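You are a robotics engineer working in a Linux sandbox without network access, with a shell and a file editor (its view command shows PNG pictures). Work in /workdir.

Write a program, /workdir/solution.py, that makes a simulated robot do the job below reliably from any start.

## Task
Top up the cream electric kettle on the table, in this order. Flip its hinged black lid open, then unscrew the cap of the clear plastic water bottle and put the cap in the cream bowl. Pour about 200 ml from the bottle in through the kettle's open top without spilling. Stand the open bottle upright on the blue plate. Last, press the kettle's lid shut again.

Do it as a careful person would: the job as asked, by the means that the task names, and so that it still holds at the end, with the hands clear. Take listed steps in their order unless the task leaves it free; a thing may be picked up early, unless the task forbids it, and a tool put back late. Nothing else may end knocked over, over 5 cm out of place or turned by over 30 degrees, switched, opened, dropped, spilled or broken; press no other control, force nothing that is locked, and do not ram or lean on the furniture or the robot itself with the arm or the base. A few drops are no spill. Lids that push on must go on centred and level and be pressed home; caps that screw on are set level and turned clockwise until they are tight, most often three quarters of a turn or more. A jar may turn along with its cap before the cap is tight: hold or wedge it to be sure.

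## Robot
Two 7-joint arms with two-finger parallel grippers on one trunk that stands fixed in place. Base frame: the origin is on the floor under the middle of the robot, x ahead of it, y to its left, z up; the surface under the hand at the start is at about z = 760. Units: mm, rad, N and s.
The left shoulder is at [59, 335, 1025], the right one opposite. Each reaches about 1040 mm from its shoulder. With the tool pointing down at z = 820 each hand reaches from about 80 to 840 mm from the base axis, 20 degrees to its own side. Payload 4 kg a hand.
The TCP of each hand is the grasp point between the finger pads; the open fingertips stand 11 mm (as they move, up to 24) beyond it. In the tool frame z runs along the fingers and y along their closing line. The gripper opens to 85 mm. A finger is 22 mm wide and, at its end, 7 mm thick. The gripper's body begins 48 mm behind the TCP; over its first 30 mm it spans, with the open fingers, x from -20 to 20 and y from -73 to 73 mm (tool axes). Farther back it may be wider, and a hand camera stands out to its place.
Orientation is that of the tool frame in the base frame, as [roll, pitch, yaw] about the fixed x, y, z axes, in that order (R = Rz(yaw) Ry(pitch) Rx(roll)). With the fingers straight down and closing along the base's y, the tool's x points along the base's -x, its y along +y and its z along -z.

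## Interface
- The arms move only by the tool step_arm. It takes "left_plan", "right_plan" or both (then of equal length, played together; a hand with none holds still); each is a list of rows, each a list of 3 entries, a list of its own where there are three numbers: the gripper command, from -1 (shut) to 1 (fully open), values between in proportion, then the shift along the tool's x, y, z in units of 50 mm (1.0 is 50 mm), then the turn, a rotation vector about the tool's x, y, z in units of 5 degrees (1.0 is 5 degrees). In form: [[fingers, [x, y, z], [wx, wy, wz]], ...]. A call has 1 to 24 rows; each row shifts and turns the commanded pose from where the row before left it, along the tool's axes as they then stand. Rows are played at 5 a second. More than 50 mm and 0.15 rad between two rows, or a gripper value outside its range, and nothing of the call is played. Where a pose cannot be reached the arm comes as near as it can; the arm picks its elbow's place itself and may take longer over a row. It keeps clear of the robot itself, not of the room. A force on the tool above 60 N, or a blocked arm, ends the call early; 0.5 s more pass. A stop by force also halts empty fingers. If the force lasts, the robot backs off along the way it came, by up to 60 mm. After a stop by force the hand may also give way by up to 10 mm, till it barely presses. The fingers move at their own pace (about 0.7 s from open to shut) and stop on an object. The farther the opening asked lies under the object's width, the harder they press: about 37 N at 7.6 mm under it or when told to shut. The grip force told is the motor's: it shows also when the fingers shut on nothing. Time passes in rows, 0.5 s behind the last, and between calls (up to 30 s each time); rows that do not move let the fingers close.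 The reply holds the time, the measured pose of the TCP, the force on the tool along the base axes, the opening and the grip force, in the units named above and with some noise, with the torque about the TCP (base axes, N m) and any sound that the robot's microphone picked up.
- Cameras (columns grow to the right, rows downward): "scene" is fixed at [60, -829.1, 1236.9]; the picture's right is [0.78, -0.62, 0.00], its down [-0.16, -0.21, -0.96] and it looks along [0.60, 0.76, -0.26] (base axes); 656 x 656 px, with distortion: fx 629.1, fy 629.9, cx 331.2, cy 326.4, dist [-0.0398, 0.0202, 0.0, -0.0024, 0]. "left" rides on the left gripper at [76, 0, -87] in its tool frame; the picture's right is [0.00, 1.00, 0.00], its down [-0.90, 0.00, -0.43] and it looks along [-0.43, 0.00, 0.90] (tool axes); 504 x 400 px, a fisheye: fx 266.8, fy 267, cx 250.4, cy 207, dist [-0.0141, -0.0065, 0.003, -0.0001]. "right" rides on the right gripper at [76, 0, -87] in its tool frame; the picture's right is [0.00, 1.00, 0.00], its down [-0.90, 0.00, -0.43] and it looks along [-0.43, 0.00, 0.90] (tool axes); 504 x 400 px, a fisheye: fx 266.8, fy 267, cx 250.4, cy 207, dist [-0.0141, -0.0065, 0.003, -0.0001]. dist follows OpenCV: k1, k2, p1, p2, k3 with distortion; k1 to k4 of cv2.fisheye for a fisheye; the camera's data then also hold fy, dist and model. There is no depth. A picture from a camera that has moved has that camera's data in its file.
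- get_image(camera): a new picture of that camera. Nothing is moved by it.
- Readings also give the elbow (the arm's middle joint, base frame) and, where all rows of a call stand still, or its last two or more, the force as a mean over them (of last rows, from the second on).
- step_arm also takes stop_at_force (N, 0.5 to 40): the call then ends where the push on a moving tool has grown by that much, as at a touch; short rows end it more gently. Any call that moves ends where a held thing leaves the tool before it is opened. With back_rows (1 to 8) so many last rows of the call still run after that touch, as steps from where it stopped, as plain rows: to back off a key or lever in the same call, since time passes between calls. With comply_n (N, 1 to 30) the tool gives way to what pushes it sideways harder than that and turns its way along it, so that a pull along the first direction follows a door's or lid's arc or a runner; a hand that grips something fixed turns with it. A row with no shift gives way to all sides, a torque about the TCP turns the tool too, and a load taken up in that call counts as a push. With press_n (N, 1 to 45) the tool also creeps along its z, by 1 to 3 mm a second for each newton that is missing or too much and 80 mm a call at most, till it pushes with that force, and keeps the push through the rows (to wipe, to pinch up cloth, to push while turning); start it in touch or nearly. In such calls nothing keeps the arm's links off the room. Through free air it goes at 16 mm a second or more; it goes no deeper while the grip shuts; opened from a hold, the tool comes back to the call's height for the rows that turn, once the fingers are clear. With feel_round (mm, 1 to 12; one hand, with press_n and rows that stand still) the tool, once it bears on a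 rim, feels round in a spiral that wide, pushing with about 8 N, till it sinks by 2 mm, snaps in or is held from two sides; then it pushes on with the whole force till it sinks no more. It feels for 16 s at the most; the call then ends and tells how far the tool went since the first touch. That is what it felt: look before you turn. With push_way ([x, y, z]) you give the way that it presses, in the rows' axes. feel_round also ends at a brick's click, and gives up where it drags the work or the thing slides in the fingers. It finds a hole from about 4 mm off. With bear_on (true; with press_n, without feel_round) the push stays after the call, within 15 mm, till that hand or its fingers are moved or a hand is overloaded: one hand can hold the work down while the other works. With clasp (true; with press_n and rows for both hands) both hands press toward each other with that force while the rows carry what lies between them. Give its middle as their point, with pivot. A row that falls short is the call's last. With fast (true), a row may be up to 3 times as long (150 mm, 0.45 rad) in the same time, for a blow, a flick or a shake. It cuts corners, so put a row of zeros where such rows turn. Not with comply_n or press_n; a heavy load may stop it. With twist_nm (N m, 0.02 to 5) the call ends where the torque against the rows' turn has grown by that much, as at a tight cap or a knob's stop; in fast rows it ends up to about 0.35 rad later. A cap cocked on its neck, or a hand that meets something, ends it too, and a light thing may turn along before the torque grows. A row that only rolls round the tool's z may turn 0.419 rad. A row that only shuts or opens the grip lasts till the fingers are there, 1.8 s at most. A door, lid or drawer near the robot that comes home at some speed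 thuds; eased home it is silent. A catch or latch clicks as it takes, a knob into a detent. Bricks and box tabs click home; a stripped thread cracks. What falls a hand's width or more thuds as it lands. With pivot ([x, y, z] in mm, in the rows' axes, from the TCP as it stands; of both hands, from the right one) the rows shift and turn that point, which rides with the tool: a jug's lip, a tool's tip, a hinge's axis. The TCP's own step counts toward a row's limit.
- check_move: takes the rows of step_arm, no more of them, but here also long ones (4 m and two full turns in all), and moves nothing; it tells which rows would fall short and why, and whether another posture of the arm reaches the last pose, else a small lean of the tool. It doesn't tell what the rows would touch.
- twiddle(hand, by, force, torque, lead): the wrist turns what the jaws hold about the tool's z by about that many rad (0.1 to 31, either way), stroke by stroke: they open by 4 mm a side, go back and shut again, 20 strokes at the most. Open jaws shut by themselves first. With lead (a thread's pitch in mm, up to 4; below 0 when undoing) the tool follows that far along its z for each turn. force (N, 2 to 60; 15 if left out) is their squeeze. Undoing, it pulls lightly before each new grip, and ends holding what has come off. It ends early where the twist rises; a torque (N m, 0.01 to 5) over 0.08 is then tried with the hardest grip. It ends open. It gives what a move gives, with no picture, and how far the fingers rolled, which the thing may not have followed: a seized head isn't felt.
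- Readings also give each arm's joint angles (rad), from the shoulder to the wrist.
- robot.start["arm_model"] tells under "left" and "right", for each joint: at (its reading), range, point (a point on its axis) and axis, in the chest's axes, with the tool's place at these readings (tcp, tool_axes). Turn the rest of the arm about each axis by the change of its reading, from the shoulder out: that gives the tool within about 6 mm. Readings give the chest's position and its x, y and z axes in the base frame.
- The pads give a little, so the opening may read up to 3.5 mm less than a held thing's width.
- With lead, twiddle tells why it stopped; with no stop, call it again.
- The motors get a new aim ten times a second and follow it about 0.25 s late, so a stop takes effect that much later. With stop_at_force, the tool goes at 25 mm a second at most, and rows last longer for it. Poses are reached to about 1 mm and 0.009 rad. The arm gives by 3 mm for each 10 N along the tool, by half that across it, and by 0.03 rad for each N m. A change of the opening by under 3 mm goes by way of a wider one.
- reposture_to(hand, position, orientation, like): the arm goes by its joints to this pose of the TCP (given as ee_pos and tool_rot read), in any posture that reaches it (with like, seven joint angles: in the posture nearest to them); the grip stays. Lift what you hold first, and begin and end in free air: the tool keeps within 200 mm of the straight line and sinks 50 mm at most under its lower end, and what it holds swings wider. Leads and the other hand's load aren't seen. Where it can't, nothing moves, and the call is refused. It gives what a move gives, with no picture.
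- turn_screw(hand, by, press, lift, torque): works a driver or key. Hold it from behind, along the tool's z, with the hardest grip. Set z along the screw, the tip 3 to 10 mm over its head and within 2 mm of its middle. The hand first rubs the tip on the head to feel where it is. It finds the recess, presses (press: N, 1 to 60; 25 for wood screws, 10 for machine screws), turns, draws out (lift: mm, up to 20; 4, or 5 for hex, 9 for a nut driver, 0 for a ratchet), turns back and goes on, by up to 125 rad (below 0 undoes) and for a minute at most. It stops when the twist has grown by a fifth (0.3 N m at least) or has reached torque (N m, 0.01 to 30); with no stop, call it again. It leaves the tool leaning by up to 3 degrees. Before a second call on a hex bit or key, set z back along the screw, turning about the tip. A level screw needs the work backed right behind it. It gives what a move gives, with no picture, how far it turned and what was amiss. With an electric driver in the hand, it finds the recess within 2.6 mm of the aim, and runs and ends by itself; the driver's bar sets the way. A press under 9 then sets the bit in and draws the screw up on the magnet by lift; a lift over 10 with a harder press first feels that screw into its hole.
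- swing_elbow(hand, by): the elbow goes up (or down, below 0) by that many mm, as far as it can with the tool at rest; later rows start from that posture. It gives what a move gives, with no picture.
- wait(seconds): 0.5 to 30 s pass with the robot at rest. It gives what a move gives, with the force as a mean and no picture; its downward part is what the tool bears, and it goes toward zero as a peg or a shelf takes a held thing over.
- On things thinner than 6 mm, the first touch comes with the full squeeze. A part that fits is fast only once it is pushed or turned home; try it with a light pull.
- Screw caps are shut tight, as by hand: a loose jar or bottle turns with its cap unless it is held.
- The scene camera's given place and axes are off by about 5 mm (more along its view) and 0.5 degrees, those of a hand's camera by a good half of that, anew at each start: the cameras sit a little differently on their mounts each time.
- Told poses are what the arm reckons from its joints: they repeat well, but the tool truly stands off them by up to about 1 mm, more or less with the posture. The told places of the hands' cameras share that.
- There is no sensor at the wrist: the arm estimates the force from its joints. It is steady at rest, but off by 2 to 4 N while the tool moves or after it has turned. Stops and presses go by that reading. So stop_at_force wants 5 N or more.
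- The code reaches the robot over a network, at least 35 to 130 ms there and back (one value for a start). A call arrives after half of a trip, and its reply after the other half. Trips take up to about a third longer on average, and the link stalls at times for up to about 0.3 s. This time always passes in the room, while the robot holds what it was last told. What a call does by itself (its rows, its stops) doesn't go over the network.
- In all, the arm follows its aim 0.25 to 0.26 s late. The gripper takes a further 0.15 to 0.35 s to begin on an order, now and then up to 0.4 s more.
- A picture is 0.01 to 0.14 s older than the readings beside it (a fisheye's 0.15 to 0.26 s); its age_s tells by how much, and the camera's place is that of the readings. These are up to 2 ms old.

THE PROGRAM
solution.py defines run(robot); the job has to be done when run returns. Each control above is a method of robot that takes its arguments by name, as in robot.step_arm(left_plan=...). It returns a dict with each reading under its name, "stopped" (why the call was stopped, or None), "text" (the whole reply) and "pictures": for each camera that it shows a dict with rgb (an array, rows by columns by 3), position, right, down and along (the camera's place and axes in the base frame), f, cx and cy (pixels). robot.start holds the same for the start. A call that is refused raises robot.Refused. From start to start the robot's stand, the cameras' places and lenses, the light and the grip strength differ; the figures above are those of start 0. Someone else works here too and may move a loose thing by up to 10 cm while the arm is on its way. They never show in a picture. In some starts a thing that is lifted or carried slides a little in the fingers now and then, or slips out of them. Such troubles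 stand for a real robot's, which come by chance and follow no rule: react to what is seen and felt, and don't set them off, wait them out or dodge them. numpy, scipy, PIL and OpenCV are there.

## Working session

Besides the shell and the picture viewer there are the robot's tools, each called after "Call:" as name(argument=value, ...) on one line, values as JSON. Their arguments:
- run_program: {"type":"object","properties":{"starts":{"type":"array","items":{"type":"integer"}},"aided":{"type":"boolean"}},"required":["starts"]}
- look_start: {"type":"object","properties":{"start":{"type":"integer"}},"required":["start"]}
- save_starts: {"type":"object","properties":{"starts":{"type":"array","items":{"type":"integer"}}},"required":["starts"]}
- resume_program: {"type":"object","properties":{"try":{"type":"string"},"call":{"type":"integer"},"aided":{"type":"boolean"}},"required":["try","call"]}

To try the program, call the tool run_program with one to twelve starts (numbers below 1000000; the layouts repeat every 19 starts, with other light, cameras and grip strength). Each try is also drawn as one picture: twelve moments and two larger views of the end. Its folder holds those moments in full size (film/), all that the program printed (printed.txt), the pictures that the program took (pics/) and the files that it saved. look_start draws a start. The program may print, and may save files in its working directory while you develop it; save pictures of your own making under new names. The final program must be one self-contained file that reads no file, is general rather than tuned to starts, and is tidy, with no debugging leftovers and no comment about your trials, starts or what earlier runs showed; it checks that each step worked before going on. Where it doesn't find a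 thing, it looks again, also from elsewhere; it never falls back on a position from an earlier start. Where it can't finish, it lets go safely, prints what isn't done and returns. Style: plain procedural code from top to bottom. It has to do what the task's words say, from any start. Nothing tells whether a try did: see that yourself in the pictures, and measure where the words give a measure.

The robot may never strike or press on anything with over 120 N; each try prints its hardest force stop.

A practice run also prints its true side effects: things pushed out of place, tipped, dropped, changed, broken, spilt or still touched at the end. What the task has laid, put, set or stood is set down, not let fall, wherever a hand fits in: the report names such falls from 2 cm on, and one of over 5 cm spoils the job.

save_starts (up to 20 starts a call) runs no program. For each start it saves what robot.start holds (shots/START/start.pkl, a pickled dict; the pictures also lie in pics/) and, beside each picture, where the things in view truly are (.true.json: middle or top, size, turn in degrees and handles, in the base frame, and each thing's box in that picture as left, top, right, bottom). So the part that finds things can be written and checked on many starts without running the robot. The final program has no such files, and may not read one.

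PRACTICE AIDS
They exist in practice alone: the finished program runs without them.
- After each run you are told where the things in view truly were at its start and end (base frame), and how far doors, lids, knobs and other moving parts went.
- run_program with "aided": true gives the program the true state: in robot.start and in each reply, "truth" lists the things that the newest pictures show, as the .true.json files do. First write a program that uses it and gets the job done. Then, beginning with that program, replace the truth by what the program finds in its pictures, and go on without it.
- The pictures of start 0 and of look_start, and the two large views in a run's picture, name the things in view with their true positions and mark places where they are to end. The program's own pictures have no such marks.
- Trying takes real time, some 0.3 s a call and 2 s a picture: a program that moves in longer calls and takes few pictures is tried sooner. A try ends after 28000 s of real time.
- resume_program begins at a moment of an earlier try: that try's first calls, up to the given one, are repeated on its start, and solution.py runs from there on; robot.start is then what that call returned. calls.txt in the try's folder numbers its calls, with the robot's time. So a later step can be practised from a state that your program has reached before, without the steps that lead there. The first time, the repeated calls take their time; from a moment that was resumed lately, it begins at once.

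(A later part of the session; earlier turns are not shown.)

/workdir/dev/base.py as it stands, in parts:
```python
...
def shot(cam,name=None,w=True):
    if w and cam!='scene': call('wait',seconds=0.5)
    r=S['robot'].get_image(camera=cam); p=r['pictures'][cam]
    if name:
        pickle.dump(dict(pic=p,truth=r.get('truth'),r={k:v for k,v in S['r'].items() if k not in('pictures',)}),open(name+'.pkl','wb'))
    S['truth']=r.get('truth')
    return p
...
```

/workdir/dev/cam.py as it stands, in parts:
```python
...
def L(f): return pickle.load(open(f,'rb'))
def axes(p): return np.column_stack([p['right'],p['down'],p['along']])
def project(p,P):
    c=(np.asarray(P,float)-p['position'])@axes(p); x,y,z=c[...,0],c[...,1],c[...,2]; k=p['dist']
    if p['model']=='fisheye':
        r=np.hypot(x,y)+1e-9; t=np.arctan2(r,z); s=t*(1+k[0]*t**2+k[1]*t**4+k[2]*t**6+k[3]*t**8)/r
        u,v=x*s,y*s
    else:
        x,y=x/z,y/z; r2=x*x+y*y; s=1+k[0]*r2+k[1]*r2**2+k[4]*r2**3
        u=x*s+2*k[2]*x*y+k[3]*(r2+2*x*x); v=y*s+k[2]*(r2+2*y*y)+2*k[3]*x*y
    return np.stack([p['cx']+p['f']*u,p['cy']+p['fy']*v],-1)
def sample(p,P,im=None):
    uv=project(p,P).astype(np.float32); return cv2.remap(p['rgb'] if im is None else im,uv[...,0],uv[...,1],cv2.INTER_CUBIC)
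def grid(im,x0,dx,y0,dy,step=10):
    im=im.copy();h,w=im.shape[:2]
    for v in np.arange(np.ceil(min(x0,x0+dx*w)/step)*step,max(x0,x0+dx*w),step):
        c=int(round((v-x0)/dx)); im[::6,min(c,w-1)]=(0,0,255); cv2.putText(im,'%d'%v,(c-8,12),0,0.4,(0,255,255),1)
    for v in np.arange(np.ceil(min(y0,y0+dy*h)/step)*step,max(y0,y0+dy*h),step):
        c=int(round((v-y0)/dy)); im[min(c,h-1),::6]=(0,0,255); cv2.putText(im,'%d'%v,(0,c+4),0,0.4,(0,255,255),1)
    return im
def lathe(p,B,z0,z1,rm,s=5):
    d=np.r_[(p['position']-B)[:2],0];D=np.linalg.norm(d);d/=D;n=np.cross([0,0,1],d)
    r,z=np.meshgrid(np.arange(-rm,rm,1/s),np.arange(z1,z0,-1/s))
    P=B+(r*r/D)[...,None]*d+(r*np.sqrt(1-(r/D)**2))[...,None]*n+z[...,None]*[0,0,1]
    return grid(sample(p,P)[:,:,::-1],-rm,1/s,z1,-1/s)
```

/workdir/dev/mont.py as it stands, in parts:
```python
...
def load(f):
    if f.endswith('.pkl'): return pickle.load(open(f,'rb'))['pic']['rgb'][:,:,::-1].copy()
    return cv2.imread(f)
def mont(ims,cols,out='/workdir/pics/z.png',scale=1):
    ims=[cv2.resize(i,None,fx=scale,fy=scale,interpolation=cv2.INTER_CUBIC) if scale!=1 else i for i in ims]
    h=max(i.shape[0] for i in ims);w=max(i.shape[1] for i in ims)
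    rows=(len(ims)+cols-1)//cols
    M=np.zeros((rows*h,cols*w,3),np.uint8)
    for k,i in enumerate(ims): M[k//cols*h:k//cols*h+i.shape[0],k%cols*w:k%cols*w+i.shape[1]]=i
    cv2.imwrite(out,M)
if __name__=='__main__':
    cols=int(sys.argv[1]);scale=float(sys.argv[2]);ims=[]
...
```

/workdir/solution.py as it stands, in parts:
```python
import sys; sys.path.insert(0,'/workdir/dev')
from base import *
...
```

View /workdir/pics/z.png

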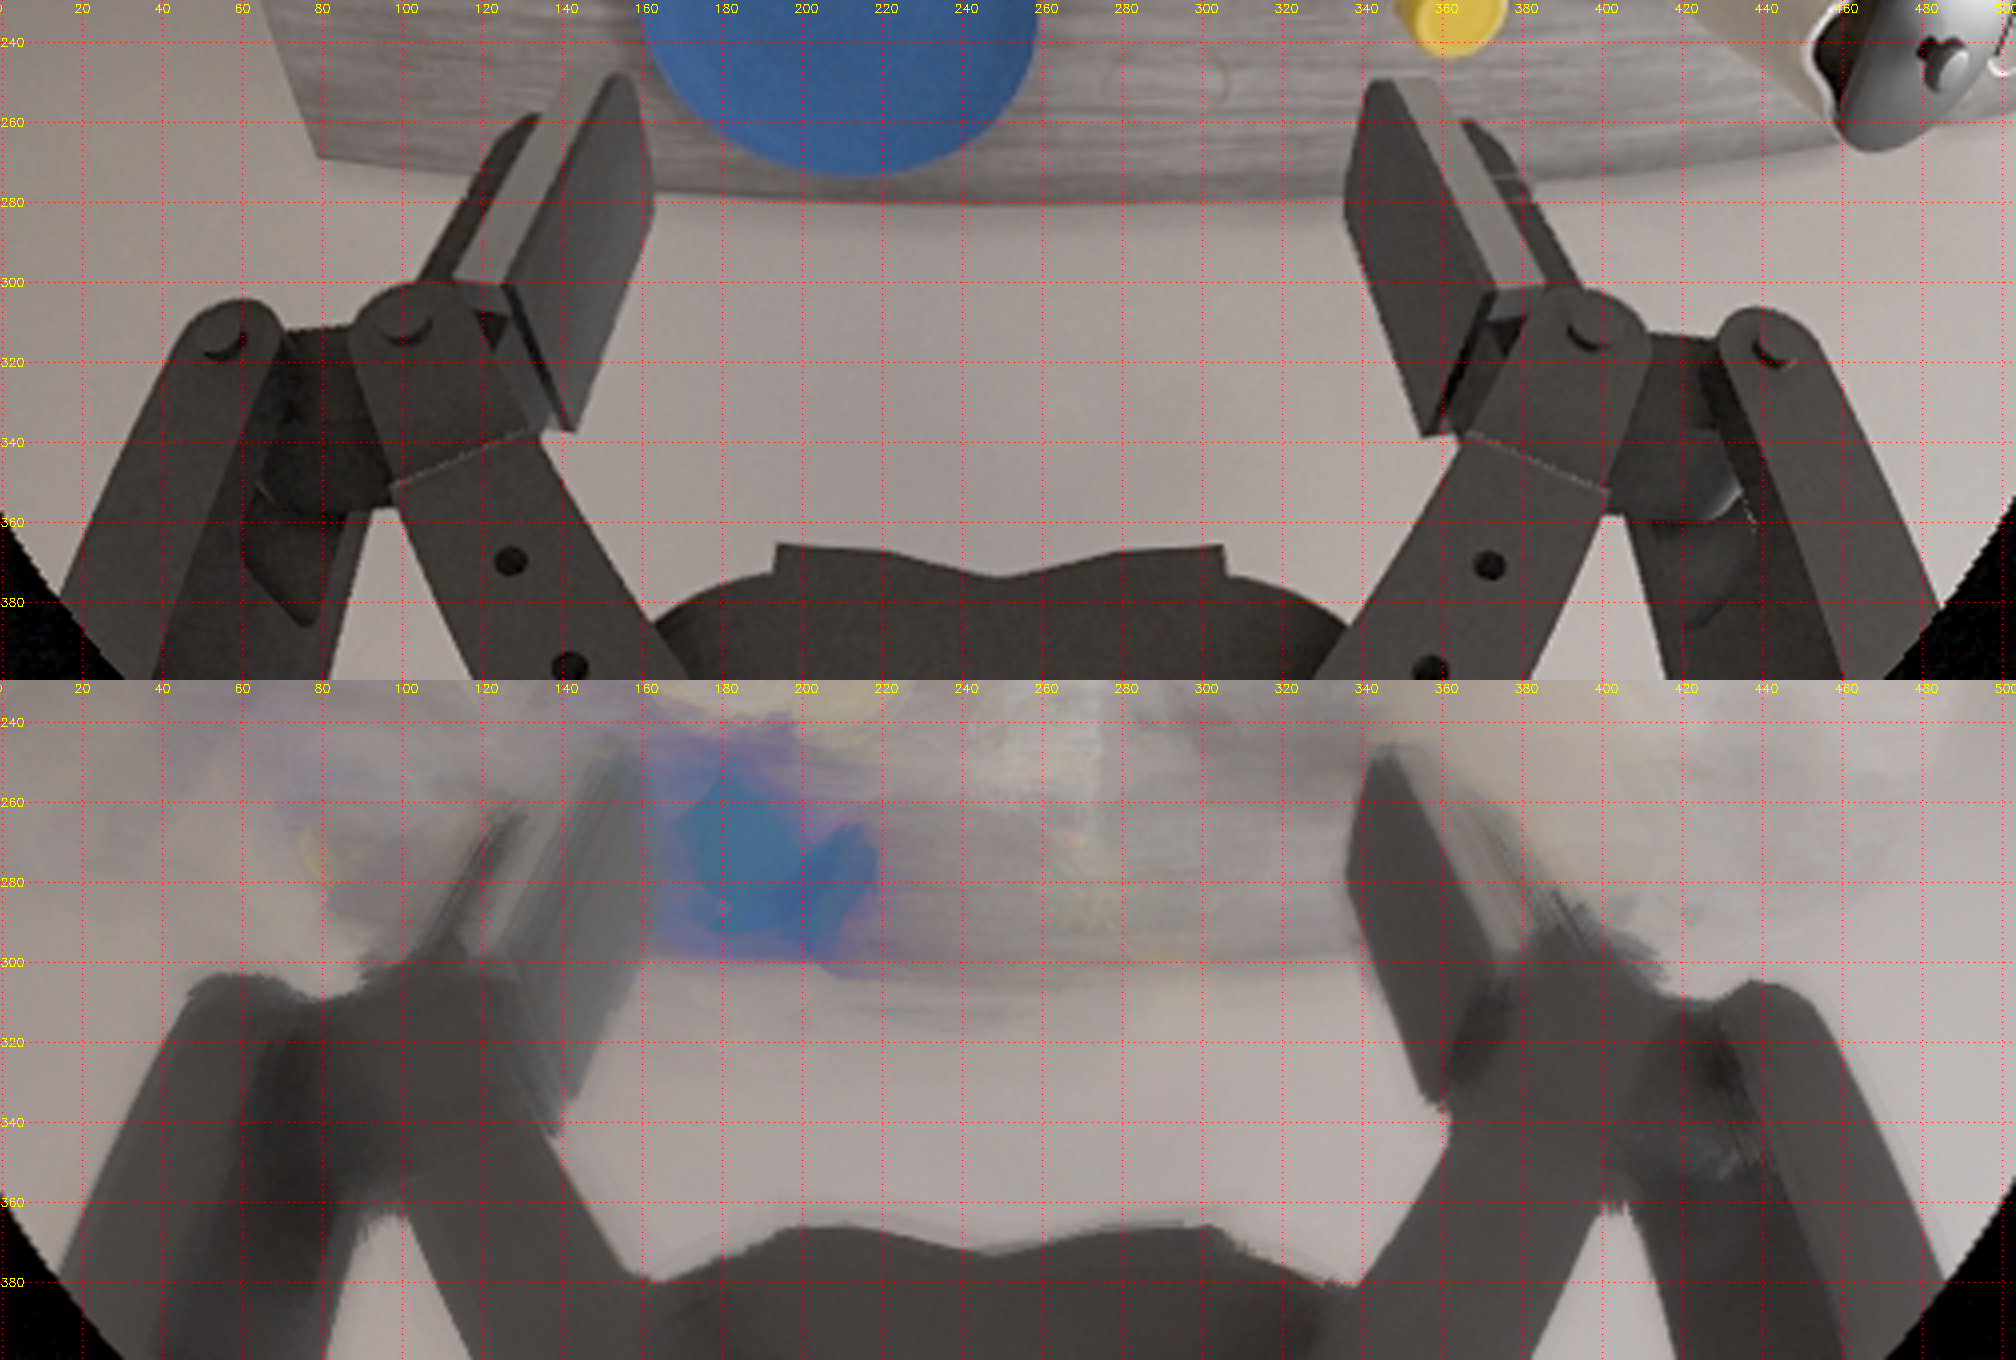

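```bash
cd /workdir; cat > dev/calib.py <<'EOF'
import sys,json; sys.path.insert(0,'/workdir/dev')
from cam import *; from mont import mont
from scipy.optimize import least_squares
from scipy.ndimage import map_coordinates
np.set_printoptions(precision=2,suppress=True,linewidth=200)
def rays(p,uv):
    uv=np.asarray(uv,float).reshape(-1,1,2);K=np.array([[p['f'],0,p['cx']],[0,p['fy'],p['cy']],[0,0,1]])
    n=cv2.fisheye.undistortPoints(uv,K,np.array(p['dist'])).reshape(-1,2)
    return np.c_[n,np.ones(len(n))]@axes(p).T
p0=L('runs/003_start0/r_over.pkl')['pic']
a=np.arcsin(0.43)
NOM=dict(p0,position=np.array([76.3,0,-86.4]),right=np.array([0,1.,0]),down=np.array([-np.cos(a),0,-np.sin(a)]),along=np.array([-np.sin(a),0,np.cos(a)]))
segs=[((341.5,252,9),(335.5,277,-9)),((337,287,-11),(354,336,-11)),((364,343,19.5),(339,382,19.5)),((333,384,19),(318,376.5,19)),((303,366,10),(279,368,10)),((277,368,10),(253,373.5,10)),
((384,396,19.5),(399,361,19.5)),((407.5,362,-13),(415.5,396,-13)),((482,376,13),(455,322,13)),((450,313,13),(442,307,13)),((438,306.5,13),(431,311,13)),((427,314.5,7),(414,313,7)),((393,297,7),(376,268,7))]
def back(u,v,x):
    d=rays(NOM,[u,v])[0]; return NOM['position']+d*(x-NOM['position'][0])/d[0]
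G=np.array([[back(*s[0]),back(*s[1])] for s in segs])
def pts(G):
    G2=np.concatenate([G,(G*[1,-1,1])[:,::-1]]); t=np.linspace(0,1,6)[None,:,None]
    P=G2[:,:1]+(G2[:,1:]-G2[:,:1])*t; D=(G2[:,1:]-G2[:,:1])*np.ones_like(t)
    return P.reshape(-1,3),(D/np.linalg.norm(D,axis=2,keepdims=True)).reshape(-1,3)
def moved(p,x):
    Q=Rot.from_rotvec(np.radians(x[3:])).as_matrix()
    return dict(p,position=p['position']+x[:3],**{k:Q@p[k] for k in('right','down','along')})
def edges(F,uv,n,reach):
    s=np.arange(-reach-1,reach+1.01,0.5); q=uv[:,None]+n[:,None]*s[None,:,None]
    v=map_coordinates(F,[q[...,1],q[...,0]],order=1,cval=np.nan); g=np.nan_to_num(v[:,4:]-v[:,:-4]); s=s[2:-2]
    k=g.argmax(1); w=np.clip(g-0.7*g.max(1,keepdims=True),0,None)*(abs(s[None]-s[k][:,None])<=1.5)+1e-9
    return (w*s).sum(1)/w.sum(1),g.max(1)
SIG=np.array([2.5,2.5,2.5,.3,.3,.3])
def fit(rgb,G):
    F=cv2.GaussianBlur(np.log(rgb.mean(2)+8),(0,0),0.8); P,D=pts(G); x=np.zeros(6)
    for reach in (22,14,7,3,2):
        c=moved(NOM,x); uv=project(c,P); t=project(c,P+0.1*D)-uv; n=np.c_[-t[:,1],t[:,0]]; n/=np.linalg.norm(n,axis=1,keepdims=True)
        off,g=edges(F,uv,n,reach); ok=g>0.1; tgt=uv+n*off[:,None]
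        res=lambda x:np.r_[((project(moved(NOM,x),P)-tgt)*n).sum(1)*ok/0.7,x/SIG]
        x=least_squares(res,x,loss='cauchy',f_scale=max(1.5,reach/4)).x
    return x,res(x)[:-6]*0.7,ok,n,tgt
if __name__=='__main__':
    ST=[L(f'shots/{i}/start.pkl') for i in range(19)]
    pics=[(i,h) for i in range(19) for h in('left','right')]
    for it in range(4):
        out=[fit(ST[i]['pictures'][h]['rgb'],G) for i,h in pics]
        Xs=np.array([o[0] for o in out]); print('mean',Xs.mean(0),'sd',Xs.std(0),'res',np.median([np.median(abs(o[1][o[2]])) for o in out]))
        def res(g):
            Gn=G+g.reshape(G.shape); P,_=pts(Gn)
            return np.concatenate([((project(moved(NOM,o[0]-Xs.mean(0)),P)-o[4])*o[3]).sum(1)*o[2] for o in out]+[(g.reshape(G.shape)*[0.7,0.5,0.5]).ravel()])
        G=G+least_squares(res,np.zeros(G.size),loss='soft_l1',f_scale=0.5).x.reshape(G.shape)
    print(np.round(G,1).tolist()); np.save('dev/G.npy',G)
    for (i,h),o in zip(pics,out): print(i,h,o[0],'inl %.2f'%np.mean(o[2]&(abs(o[1])<1)))
EOF
python3 dev/calib.py
```

```text
mean [-1.61  0.14  0.37 -0.02  0.02 -0.04] sd [2.29 1.3  2.02 0.19 0.38 0.23] res 0.42219284183979416
mean [ 0.02  0.07  0.04 -0.03 -0.01 -0.07] sd [2.34 1.52 2.21 0.18 0.19 0.2 ] res 0.20151567673405602
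mean [ 0.01  0.03 -0.01 -0.03  0.   -0.08] sd [2.36 1.52 2.24 0.18 0.16 0.21] res 0.1866695497655706
mean [-0.    0.09 -0.01 -0.02  0.01 -0.06] sd [2.37 1.53 2.25 0.17 0.14 0.2 ] res 0.19165287014116522
[[[9.2, 41.2, 8.3], [-8.8, 41.7, 7.8]], [[-10.2, 42.4, 7.6], [-8.8, 41.9, -22.4]], [[23.3, 39.6, -37.1], [18.1, 32.5, -46.3]], [[12.6, 15.9, -52.3], [14.3, 11.9, -49.9]], [[13.5, 13.7, -50.2], [13.5, 7.2, -50.2]], [[13.6, 9.7, -49.9], [13.6, 3.7, -51.1]], [[20.2, 35.9, -58.9], [17.7, 43.0, -51.3]], [[-8.1, 59.9, -39.6], [-9.6, 59.0, -55.8]], [[14.4, 68.1, -67.7], [14.4, 71.3, -43.4]], [[14.4, 70.5, -38.4], [14.4, 67.5, -36.1]], [[15.3, 66.4, -36.9], [15.4, 62.5, -37.2]], [[10.2, 63.2, -35.2], [10.2, 58.0, -33.1]], [[8.7, 55.0, -19.5], [9.0, 54.4, -0.6]]]
0 left [-3.17 -1.36  5.55  0.04  0.06 -0.42] inl 0.70
0 right [ 0.61 -0.33 -0.16 -0.03  0.03 -0.45] inl 0.78
1 left [ 1.21 -1.23 -2.92 -0.08  0.14 -0.1 ] inl 0.75
1 right [-2.23 -0.02 -2.84  0.2  -0.19  0.01] inl 0.76
2 left [ 0.6   1.71  0.31 -0.17 -0.04 -0.1 ] inl 0.74
2 right [ 3.54 -0.1  -5.76  0.09  0.26 -0.13] inl 0.78
3 left [-3.57 -0.69 -0.2   0.24 -0.1  -0.22] inl 0.69
3 right [-4.74  2.01  2.33 -0.04 -0.03 -0.18] inl 0.75
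4 left [-0.02  0.34  0.32 -0.4  -0.04 -0.15] inl 0.82
4 right [ 0.99  0.27 -2.11 -0.03 -0.09  0.23] inl 0.76
5 left [-3.88  0.16  1.45 -0.11 -0.19  0.05] inl 0.82
5 right [ 3.56  1.94  0.86  0.24 -0.02 -0.24] inl 0.81
6 left [-1.42 -1.82 -0.01 -0.02 -0.17 -0.13] inl 0.76
6 right [-0.62  2.33 -0.1  -0.07 -0.   -0.5 ] inl 0.77
7 left [-2.27  3.39  3.74 -0.    0.06 -0.02] inl 0.77
7 right [3.21 1.14 0.4  0.01 0.39 0.18] inl 0.82
8 left [ 1.21  1.67  2.05 -0.07  0.27 -0.  ] inl 0.82
8 right [-1.98  0.99 -0.56 -0.21  0.05  0.1 ] inl 0.80
9 left [ 0.51 -1.69  0.25 -0.05  0.04 -0.11] inl 0.79
9 right [-2.07  2.33  1.69 -0.06 -0.03 -0.03] inl 0.77
10 left [ 1.28  0.81  1.93 -0.06  0.08 -0.14] inl 0.78
10 right [ 0.87  0.88  2.37 -0.04  0.11 -0.15] inl 0.78
11 left [-1.06  0.18 -0.78  0.18  0.13  0.09] inl 0.83
11 right [ 1.28 -0.17 -1.76  0.07 -0.08  0.03] inl 0.76
12 left [-0.83 -0.43 -0.35  0.17 -0.13 -0.22] inl 0.72
12 right [ 1.18 -1.02 -4.51 -0.07 -0.09  0.09] inl 0.77
13 left [ 0.86 -0.77  0.94  0.    0.04 -0.13] inl 0.81
13 right [ 2.31 -0.43  2.41  0.04  0.1   0.15] inl 0.76
14 left [ 6.43 -0.22 -1.36  0.33  0.15 -0.04] inl 0.80
14 right [-0.   -4.76 -2.28  0.05 -0.25 -0.22] inl 0.79
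15 left [ 1.65 -2.79  1.51  0.25 -0.06 -0.04] inl 0.76
15 right [-2.27 -0.   -1.13 -0.14 -0.1   0.39] inl 0.79
16 left [-0.09  1.28  0.78  0.05  0.24 -0.45] inl 0.83
16 right [-0.98 -0.17 -0.07 -0.42 -0.06  0.01] inl 0.78
17 left [-1.49 -1.7  -0.91 -0.4   0.06  0.33] inl 0.81
17 right [ 2.8   1.22 -4.15 -0.2   0.    0.28] inl 0.79
18 left [-3.69 -0.14  2.8   0.24 -0.22 -0.18] inl 0.73
18 right [ 2.19  0.5  -0.15 -0.14  0.03  0.1 ] inl 0.79
```

```bash
cd /workdir; python3 - <<'EOF'
import sys; sys.path.insert(0,'/workdir/dev')
from calib import *
G=np.load('dev/G.npy')
ST=[L(f'shots/{i}/start.pkl') for i in range(19)]
pics=[(i,h) for i in range(19) for h in('left','right')]
out=[fit(ST[i]['pictures'][h]['rgb'],G) for i,h in pics]
print(np.mean([o[2]&(abs(o[1])<1) for o in out],0).reshape(2,-1,6).transpose(1,0,2).reshape(-1,12))
ims=[]
for k in (0,27):
    i,h=pics[k];o=out[k];im=ST[i]['pictures'][h]['rgb'][:,:,::-1]
    im=cv2.resize((255*(im/255.)**0.6).astype(np.uint8)[230:400],None,fx=4,fy=4,interpolation=cv2.INTER_CUBIC)
    for uv in project(moved(NOM,o[0]),pts(G)[0]): cv2.circle(im,(int(uv[0]*4+1.5),int((uv[1]-230)*4+1.5)),2,(0,0,255),-1)
    ims.append(im)
mont(ims,1)
EOF
```

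```text
[[1.   1.   1.   1.   1.   0.18 0.08 0.37 0.42 0.53 0.58 0.5 ]
 [1.   1.   1.   1.   1.   1.   1.   0.92 0.89 0.76 0.47 0.34]
 [0.47 0.13 0.   0.   0.   0.   0.08 0.79 0.63 0.03 0.42 0.45]
 [1.   0.05 0.05 0.   1.   0.   0.   1.   0.   0.   0.55 1.  ]
 [1.   1.   1.   1.   1.   1.   1.   1.   1.   1.   1.   1.  ]
 [0.95 1.   1.   1.   1.   1.   1.   1.   1.   1.   1.   0.97]
 [1.   1.   0.76 0.05 0.   0.03 0.03 0.11 0.08 0.76 1.   1.  ]
 [0.24 0.89 0.89 0.97 1.   1.   1.   1.   1.   1.   0.92 0.18]
 [0.95 1.   1.   1.   1.   1.   1.   1.   1.   1.   1.   0.87]
 [1.   1.   1.   1.   1.   1.   0.79 0.76 0.76 0.79 0.82 0.82]
 [1.   1.   1.   0.97 1.   1.   0.76 0.82 0.79 0.76 0.84 0.82]
 [0.97 0.97 0.97 0.97 0.97 0.92 0.97 1.   1.   1.   1.   1.  ]
 [0.82 0.89 0.89 1.   1.   0.89 0.95 0.89 0.79 0.92 0.89 0.97]]
```

View /workdir/pics/z.png

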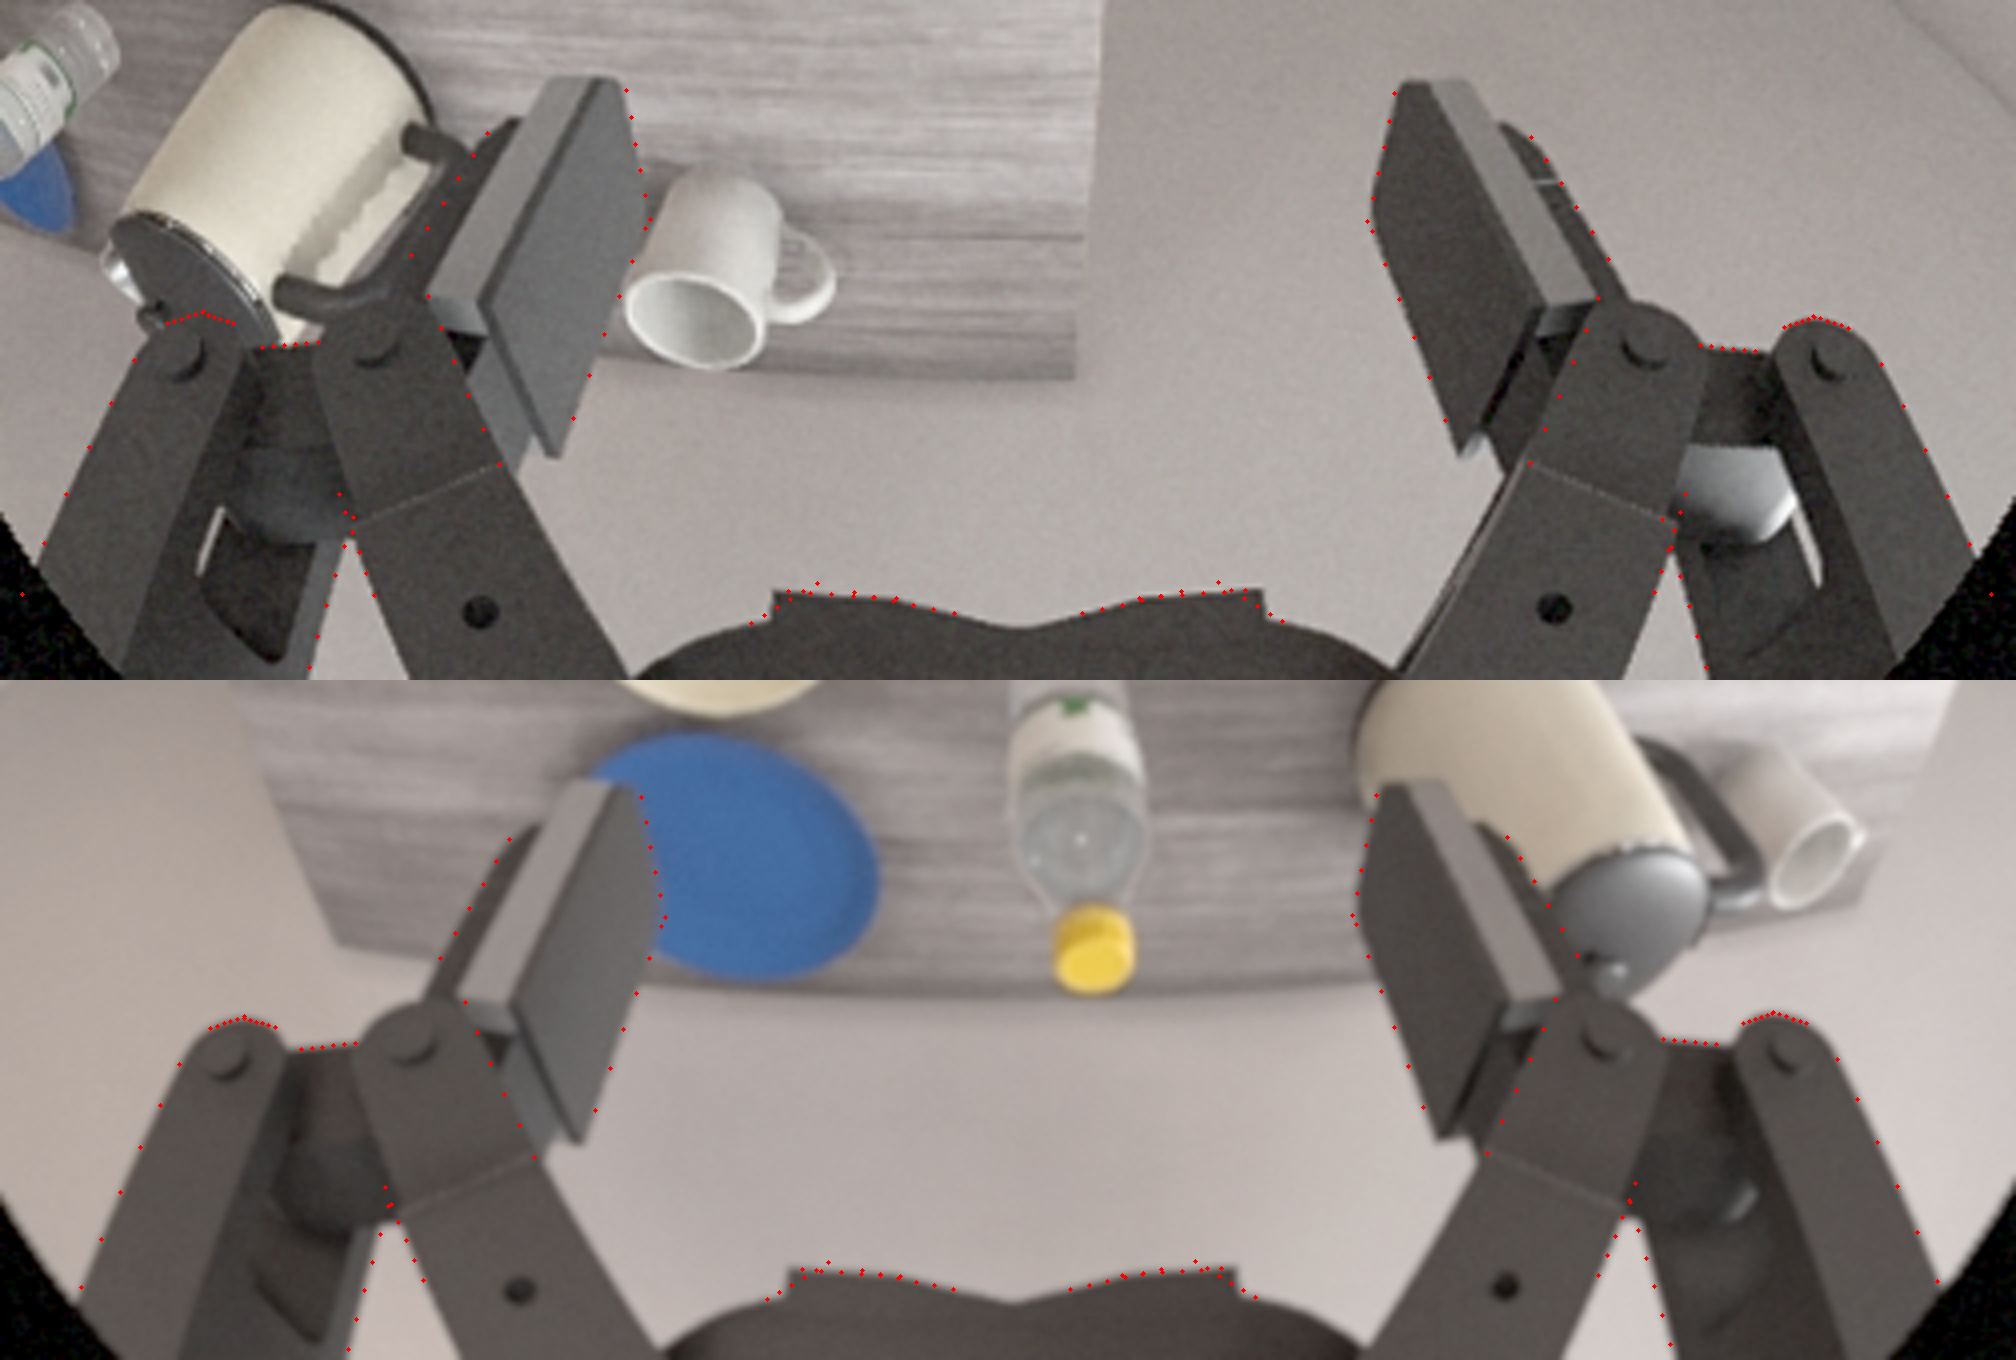

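```bash
cd /workdir; cat > dev/calib2.py <<'EOF'
import sys; sys.path.insert(0,'/workdir/dev')
from calib import *
ST=[L(f'shots/{i}/start.pkl') for i in range(19)]
pics=[(i,h) for i in range(19) for h in('left','right')]
segs=[((341.3,253,9),(335.8,276,-9)),((337,288,-11),(353,333,-11)),((362,347,19.5),(341,379,19.5)),((332,383.5,19),(319,377,19)),((302,366,13),(281,368,13)),((275,368.5,13),(255,373,13)),
((385,394,19.5),(397,366,19.5)),((408.5,366,-9),(415,394,-9)),((478,368,14),(456,324,14)),((450,313,14),(442,307,14)),((438,306.5,14),(431,311,14)),((426,314.5,10),(415,313,10)),((392,295,8),(380,274,8))]
segs=np.array(segs,float)
t=segs[:,1,:2]-segs[:,0,:2]; N=np.c_[-t[:,1],t[:,0]]/np.linalg.norm(t,axis=1)[:,None]
def build(v,xr):
    v=v.reshape(-1,2,2); uv=segs[...,:2]+N[:,None]*v[...,:1]; c=moved(NOM,xr)
    d=rays(c,uv.reshape(-1,2)); x=(segs[...,2]+v[...,1]).ravel()
    return (c['position']+d*((x-c['position'][0])/d[:,0])[:,None]).reshape(-1,2,3)
v=np.zeros(len(segs)*4); xr=np.array([0.6,-0.3,-0.2,0,0,-0.45])
for it in range(6):
    G=build(v,xr)
    out=[fit(ST[i]['pictures'][h]['rgb'],G) for i,h in pics]
    Xs=np.array([o[0] for o in out]); print('mean',Xs.mean(0),'sd',Xs.std(0),'res',np.median([np.median(abs(o[1][o[2]])) for o in out]),np.mean([o[2]&(abs(o[1])<1) for o in out]))
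    def res(w):
        P,_=pts(build(w[6:],w[:6]))
        return np.concatenate([((project(moved(NOM,o[0]-Xs.mean(0)),P)-o[4])*o[3]).sum(1)*o[2] for o in out]+[(w[6:].reshape(-1,2)*[0.5,0.5]).ravel(),w[:6]/SIG*0.3])
    w=least_squares(res,np.r_[xr,v],loss='soft_l1',f_scale=0.5).x; xr,v=w[:6],w[6:]
G=build(v,xr);print(xr); print(np.round(G,1).tolist()); np.save('dev/G.npy',np.round(G,1))
print(np.mean([o[2]&(abs(o[1])<1) for o in out],0).reshape(2,-1,6).transpose(1,0,2).reshape(-1,12))
# check with the cap in the right-hand start pictures
E=[]
for k,(i,h) in enumerate(pics):
    if h!='right': continue
    s=ST[i];p=s['pictures'][h];R=Rot.from_euler('xyz',s[h+'_tool_rot']).as_matrix();x=out[k][0]
    Q=Rot.from_rotvec(R@np.radians(x[3:])).as_matrix()
    pc=dict(p,position=p['position']+R@x[:3],**{a:Q@p[a] for a in('right','down','along')})
    C=[t for t in json.load(open(f'shots/{i}/pics/000_right.true.json'))['things'] if t['name']=='lid'][0]['centre']
    f=p['rgb'].astype(float);m=((f[...,0]-f[...,2])/(f[...,0]+20)>0.45)&(f[...,1]>0.55*f[...,0])
    n,lab,st,ce=cv2.connectedComponentsWithStats(m.astype(np.uint8)); j=1+st[1:,4].argmax()
    e=[]
    for c in(p,pc):
        d=rays(c,ce[j])[0]; e+=list((c['position']+d*(966.5-c['position'][2])/d[2]-C)[:2])
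    E.append(e)
E=np.array(E);print(E.mean(0),E.std(0))
EOF
python3 dev/calib2.py
```

```text
mean [-0.38  0.1  -0.33 -0.04  0.19 -0.05] sd [2.29 1.36 2.08 0.19 0.34 0.22] res 0.36731719399164536 0.8088731443994602
mean [-0.04  0.15 -0.01 -0.01  0.03 -0.04] sd [2.32 1.47 2.2  0.18 0.19 0.21] res 0.16289955162696965 0.9416329284750338
mean [-0.01  0.15  0.01 -0.01  0.   -0.04] sd [2.34 1.5  2.22 0.18 0.16 0.21] res 0.15032773148370002 0.9418016194331984
mean [-0.    0.16  0.02 -0.   -0.01 -0.03] sd [2.35 1.52 2.24 0.18 0.14 0.21] res 0.15181232446977844 0.9433198380566802
mean [-0.    0.16  0.01 -0.   -0.01 -0.03] sd [2.36 1.53 2.24 0.18 0.14 0.21] res 0.1501235652055917 0.9438259109311741
mean [-0.    0.16  0.02 -0.   -0.01 -0.03] sd [2.36 1.54 2.25 0.18 0.14 0.21] res 0.1444890513143406 0.9434885290148448
[ 0.22  0.97  0.68  0.6  -0.17 -0.34]
[[[9.5, 41.0, 7.4], [-3.4, 40.7, 6.8]], [[-10.3, 42.5, 5.9], [-8.8, 41.9, -23.6]], [[19.2, 29.6, -49.0], [18.2, 22.4, -57.4]], [[12.1, 21.6, -56.0], [12.3, 18.5, -53.4]], [[13.4, 14.4, -50.1], [13.4, 8.9, -50.1]], [[13.4, 7.3, -50.2], [13.5, 2.2, -51.6]], [[20.2, 31.2, -64.5], [19.9, 37.2, -57.5]], [[-9.1, 60.1, -44.2], [-8.8, 58.3, -57.1]], [[14.8, 68.1, -64.7], [14.5, 70.9, -45.1]], [[14.7, 70.6, -39.5], [14.7, 67.6, -36.6]], [[15.7, 65.3, -37.0], [15.5, 61.4, -37.9]], [[10.5, 62.9, -35.3], [10.5, 58.5, -33.7]], [[8.5, 55.1, -20.5], [9.2, 54.4, -8.2]]]
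[[1.   1.   1.   1.   1.   1.   0.37 0.39 0.5  0.58 0.61 0.66]
 [1.   1.   1.   1.   1.   1.   1.   0.97 0.82 0.76 0.47 0.39]
 [0.97 1.   1.   1.   0.97 0.97 0.95 0.97 1.   0.97 0.97 0.97]
 [1.   1.   1.   1.   1.   1.   1.   1.   1.   1.   1.   1.  ]
 [1.   1.   1.   1.   1.   1.   1.   1.   1.   1.   1.   1.  ]
 [1.   1.   1.   1.   1.   1.   1.   1.   1.   1.   1.   1.  ]
 [0.82 1.   1.   1.   1.   1.   1.   1.   1.   1.   1.   0.92]
 [1.   0.97 1.   1.   1.   1.   0.95 1.   1.   1.   1.   1.  ]
 [0.97 1.   1.   1.   1.   1.   1.   1.   1.   1.   1.   1.  ]
 [1.   1.   1.   1.   1.   1.   0.79 0.76 0.79 0.82 0.82 0.87]
 [0.97 1.   0.97 1.   1.   0.97 0.68 0.82 0.84 0.82 0.76 0.84]
 [0.97 0.97 0.97 0.97 1.   0.97 1.   1.   1.   1.   1.   1.  ]
 [0.84 0.84 0.92 0.87 1.   1.   0.79 0.89 0.92 0.89 0.95 0.95]]
[-0.76 -0.75 -0.21  0.02] [3.93 2.3  1.12 0.89]
```

```bash
cd /workdir; cat > dev/cal3.py <<'EOF'
import sys; sys.path.insert(0,'/workdir/dev')
from calib import *
GG=np.load('/workdir/dev/G.npy')
def corr(p,x):
    R=axes(p)@axes(NOM).T; Q=Rot.from_rotvec(R@np.radians(x[3:])).as_matrix()
    return dict(p,position=p['position']+R@x[:3],**{a:Q@p[a] for a in('right','down','along')})
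EOF
python3 - <<'EOF'
import sys; sys.path.insert(0,'/workdir/dev')
from cal3 import *
x=fit(L('runs/003_start0/l_over.pkl')['pic']['rgb'],GG)[0];print(x)
ims=[]
for f,z in [('l_k110',960),('l_k50',960),('l_over',960),('l_k110',985)]:
    p=corr(L(f'runs/003_start0/{f}.pkl')['pic'],x)
    u,v=np.meshgrid(np.arange(-80,80,1/3),np.arange(150,-100,-1/3))
    im=sample(p,np.stack([620+u,134+v,z+0*u],-1))[:,:,::-1]; im=(255*(im/255.)**0.6).astype(np.uint8)
    ims.append(grid(im,-80,1/3,150,-1/3,10*2))
B=np.array([590,-120,760.])
p=corr(L('runs/005_start0/l_b1.pkl')['pic'],x); ims.append(lathe(p,B,-5,225,45,3.5))
p=corr(L('runs/006_start0/l_g.pkl')['pic'],x); ims.append(lathe(p,B,-5,225,45,3.5))
p=L('shots/4/start.pkl')['pictures']['scene']
ims.append(lathe(p,np.array([570,184,760.]),-5,235,85,2.8))
p=corr(L('runs/003_start0/l_open2.pkl')['pic'],x)
u,v=np.meshgrid(np.arange(-80,80,1/3),np.arange(1090,900,-1/3))
im=sample(p,np.stack([620+u,192-(v-959)*np.tan(np.radians(8)),v],-1))[:,:,::-1]; ims.append(grid(im,-80,1/3,1090,-1/3,20))
mont(ims,4)
EOF
```

```text
[-3.16 -1.44  5.58 -0.05  0.03 -0.46]
```

View /workdir/pics/z.png

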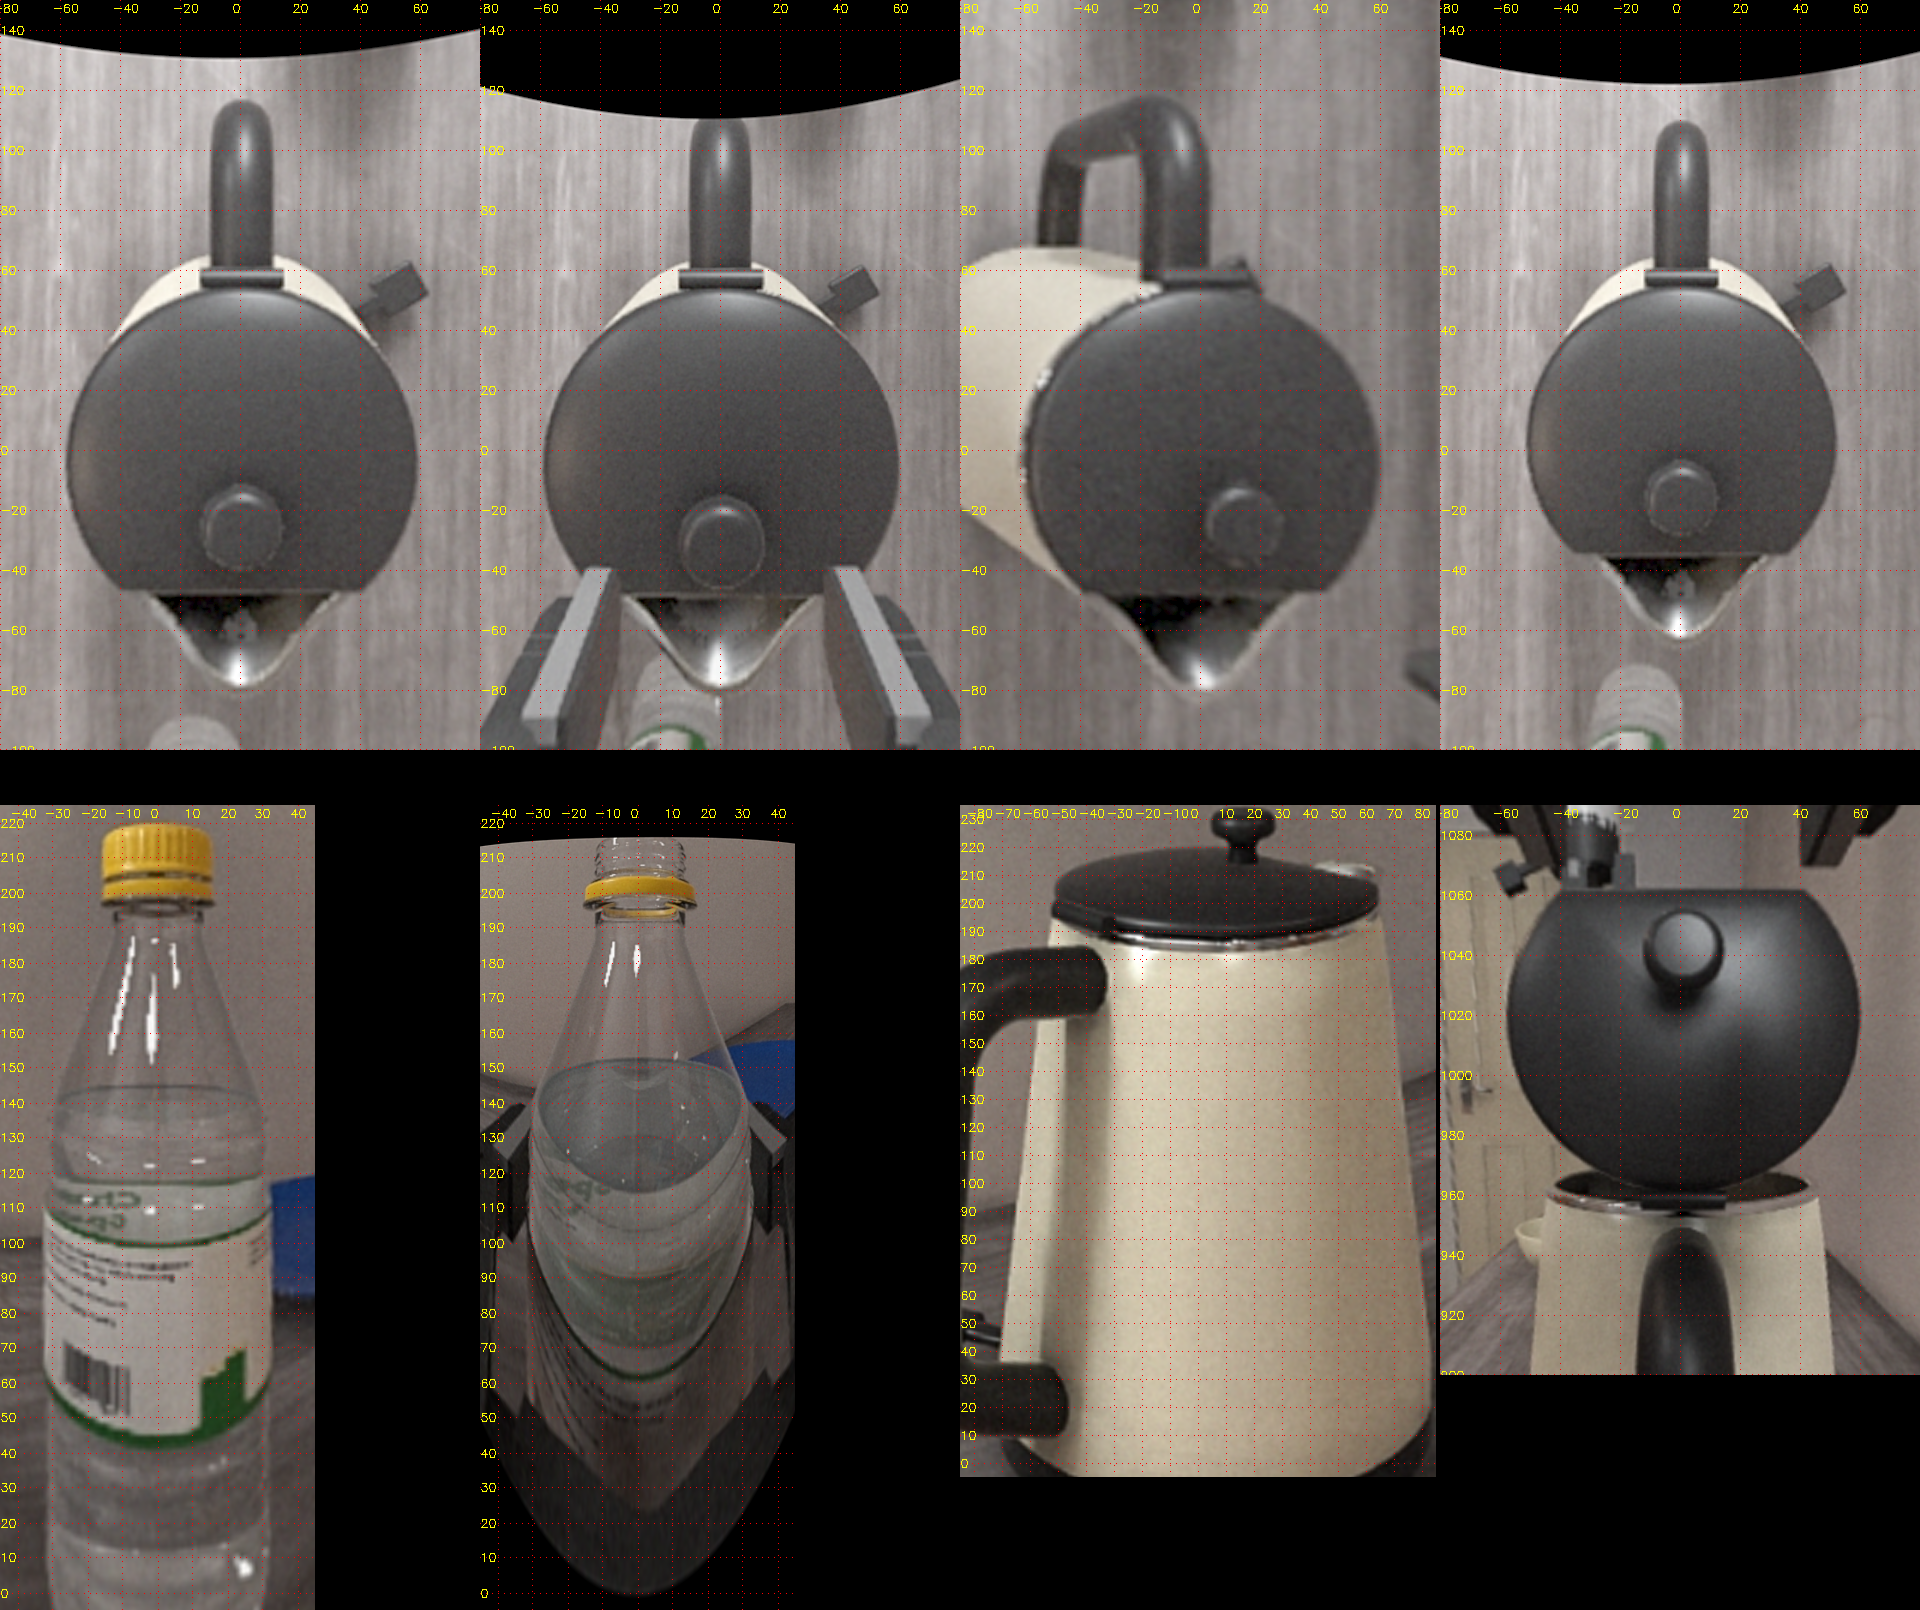

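```bash
cd /workdir; python3 - <<'EOF'
import sys; sys.path.insert(0,'/workdir/dev')
from cal3 import *
x=fit(L('runs/003_start0/l_over.pkl')['pic']['rgb'],GG)[0];print(x)
PZ=[0,4,10,125,133,140,150,170,190,195,213];PR=[24,29,31.5,31.5,31,29.8,27,20,12.5,11,11]
ims=[]
for f in ['l_g','l_t0','l_u0']:
    d=L(f'runs/006_start0/{f}.pkl');p=corr(d['pic'],x);t=np.array(d['r']['left_ee_pos']);R=Rot.from_euler('xyz',d['r']['left_tool_rot']).as_matrix()
    a,z=np.meshgrid(np.radians(np.arange(-180,180,0.6)),np.arange(170,50,-1/6));r=np.interp(z,PZ,PR)
    P=t+np.stack([z-114.5,r*np.sin(a),r*np.cos(a)],-1)@R.T
    ims.append(grid((255*(sample(p,P)[:,:,::-1]/255.)**0.7).astype(np.uint8),-180,0.6,170,-1/6,10))
for f in ['l_g','l_t0','l_u0']:
    ims.append(cv2.resize(L(f'runs/006_start0/{f}.pkl')['pic']['rgb'][160:400,150:350,::-1],None,fx=3,fy=3,interpolation=cv2.INTER_CUBIC))
mont(ims,3)
EOF
```

```text
[-3.16 -1.44  5.58 -0.05  0.03 -0.46]
```

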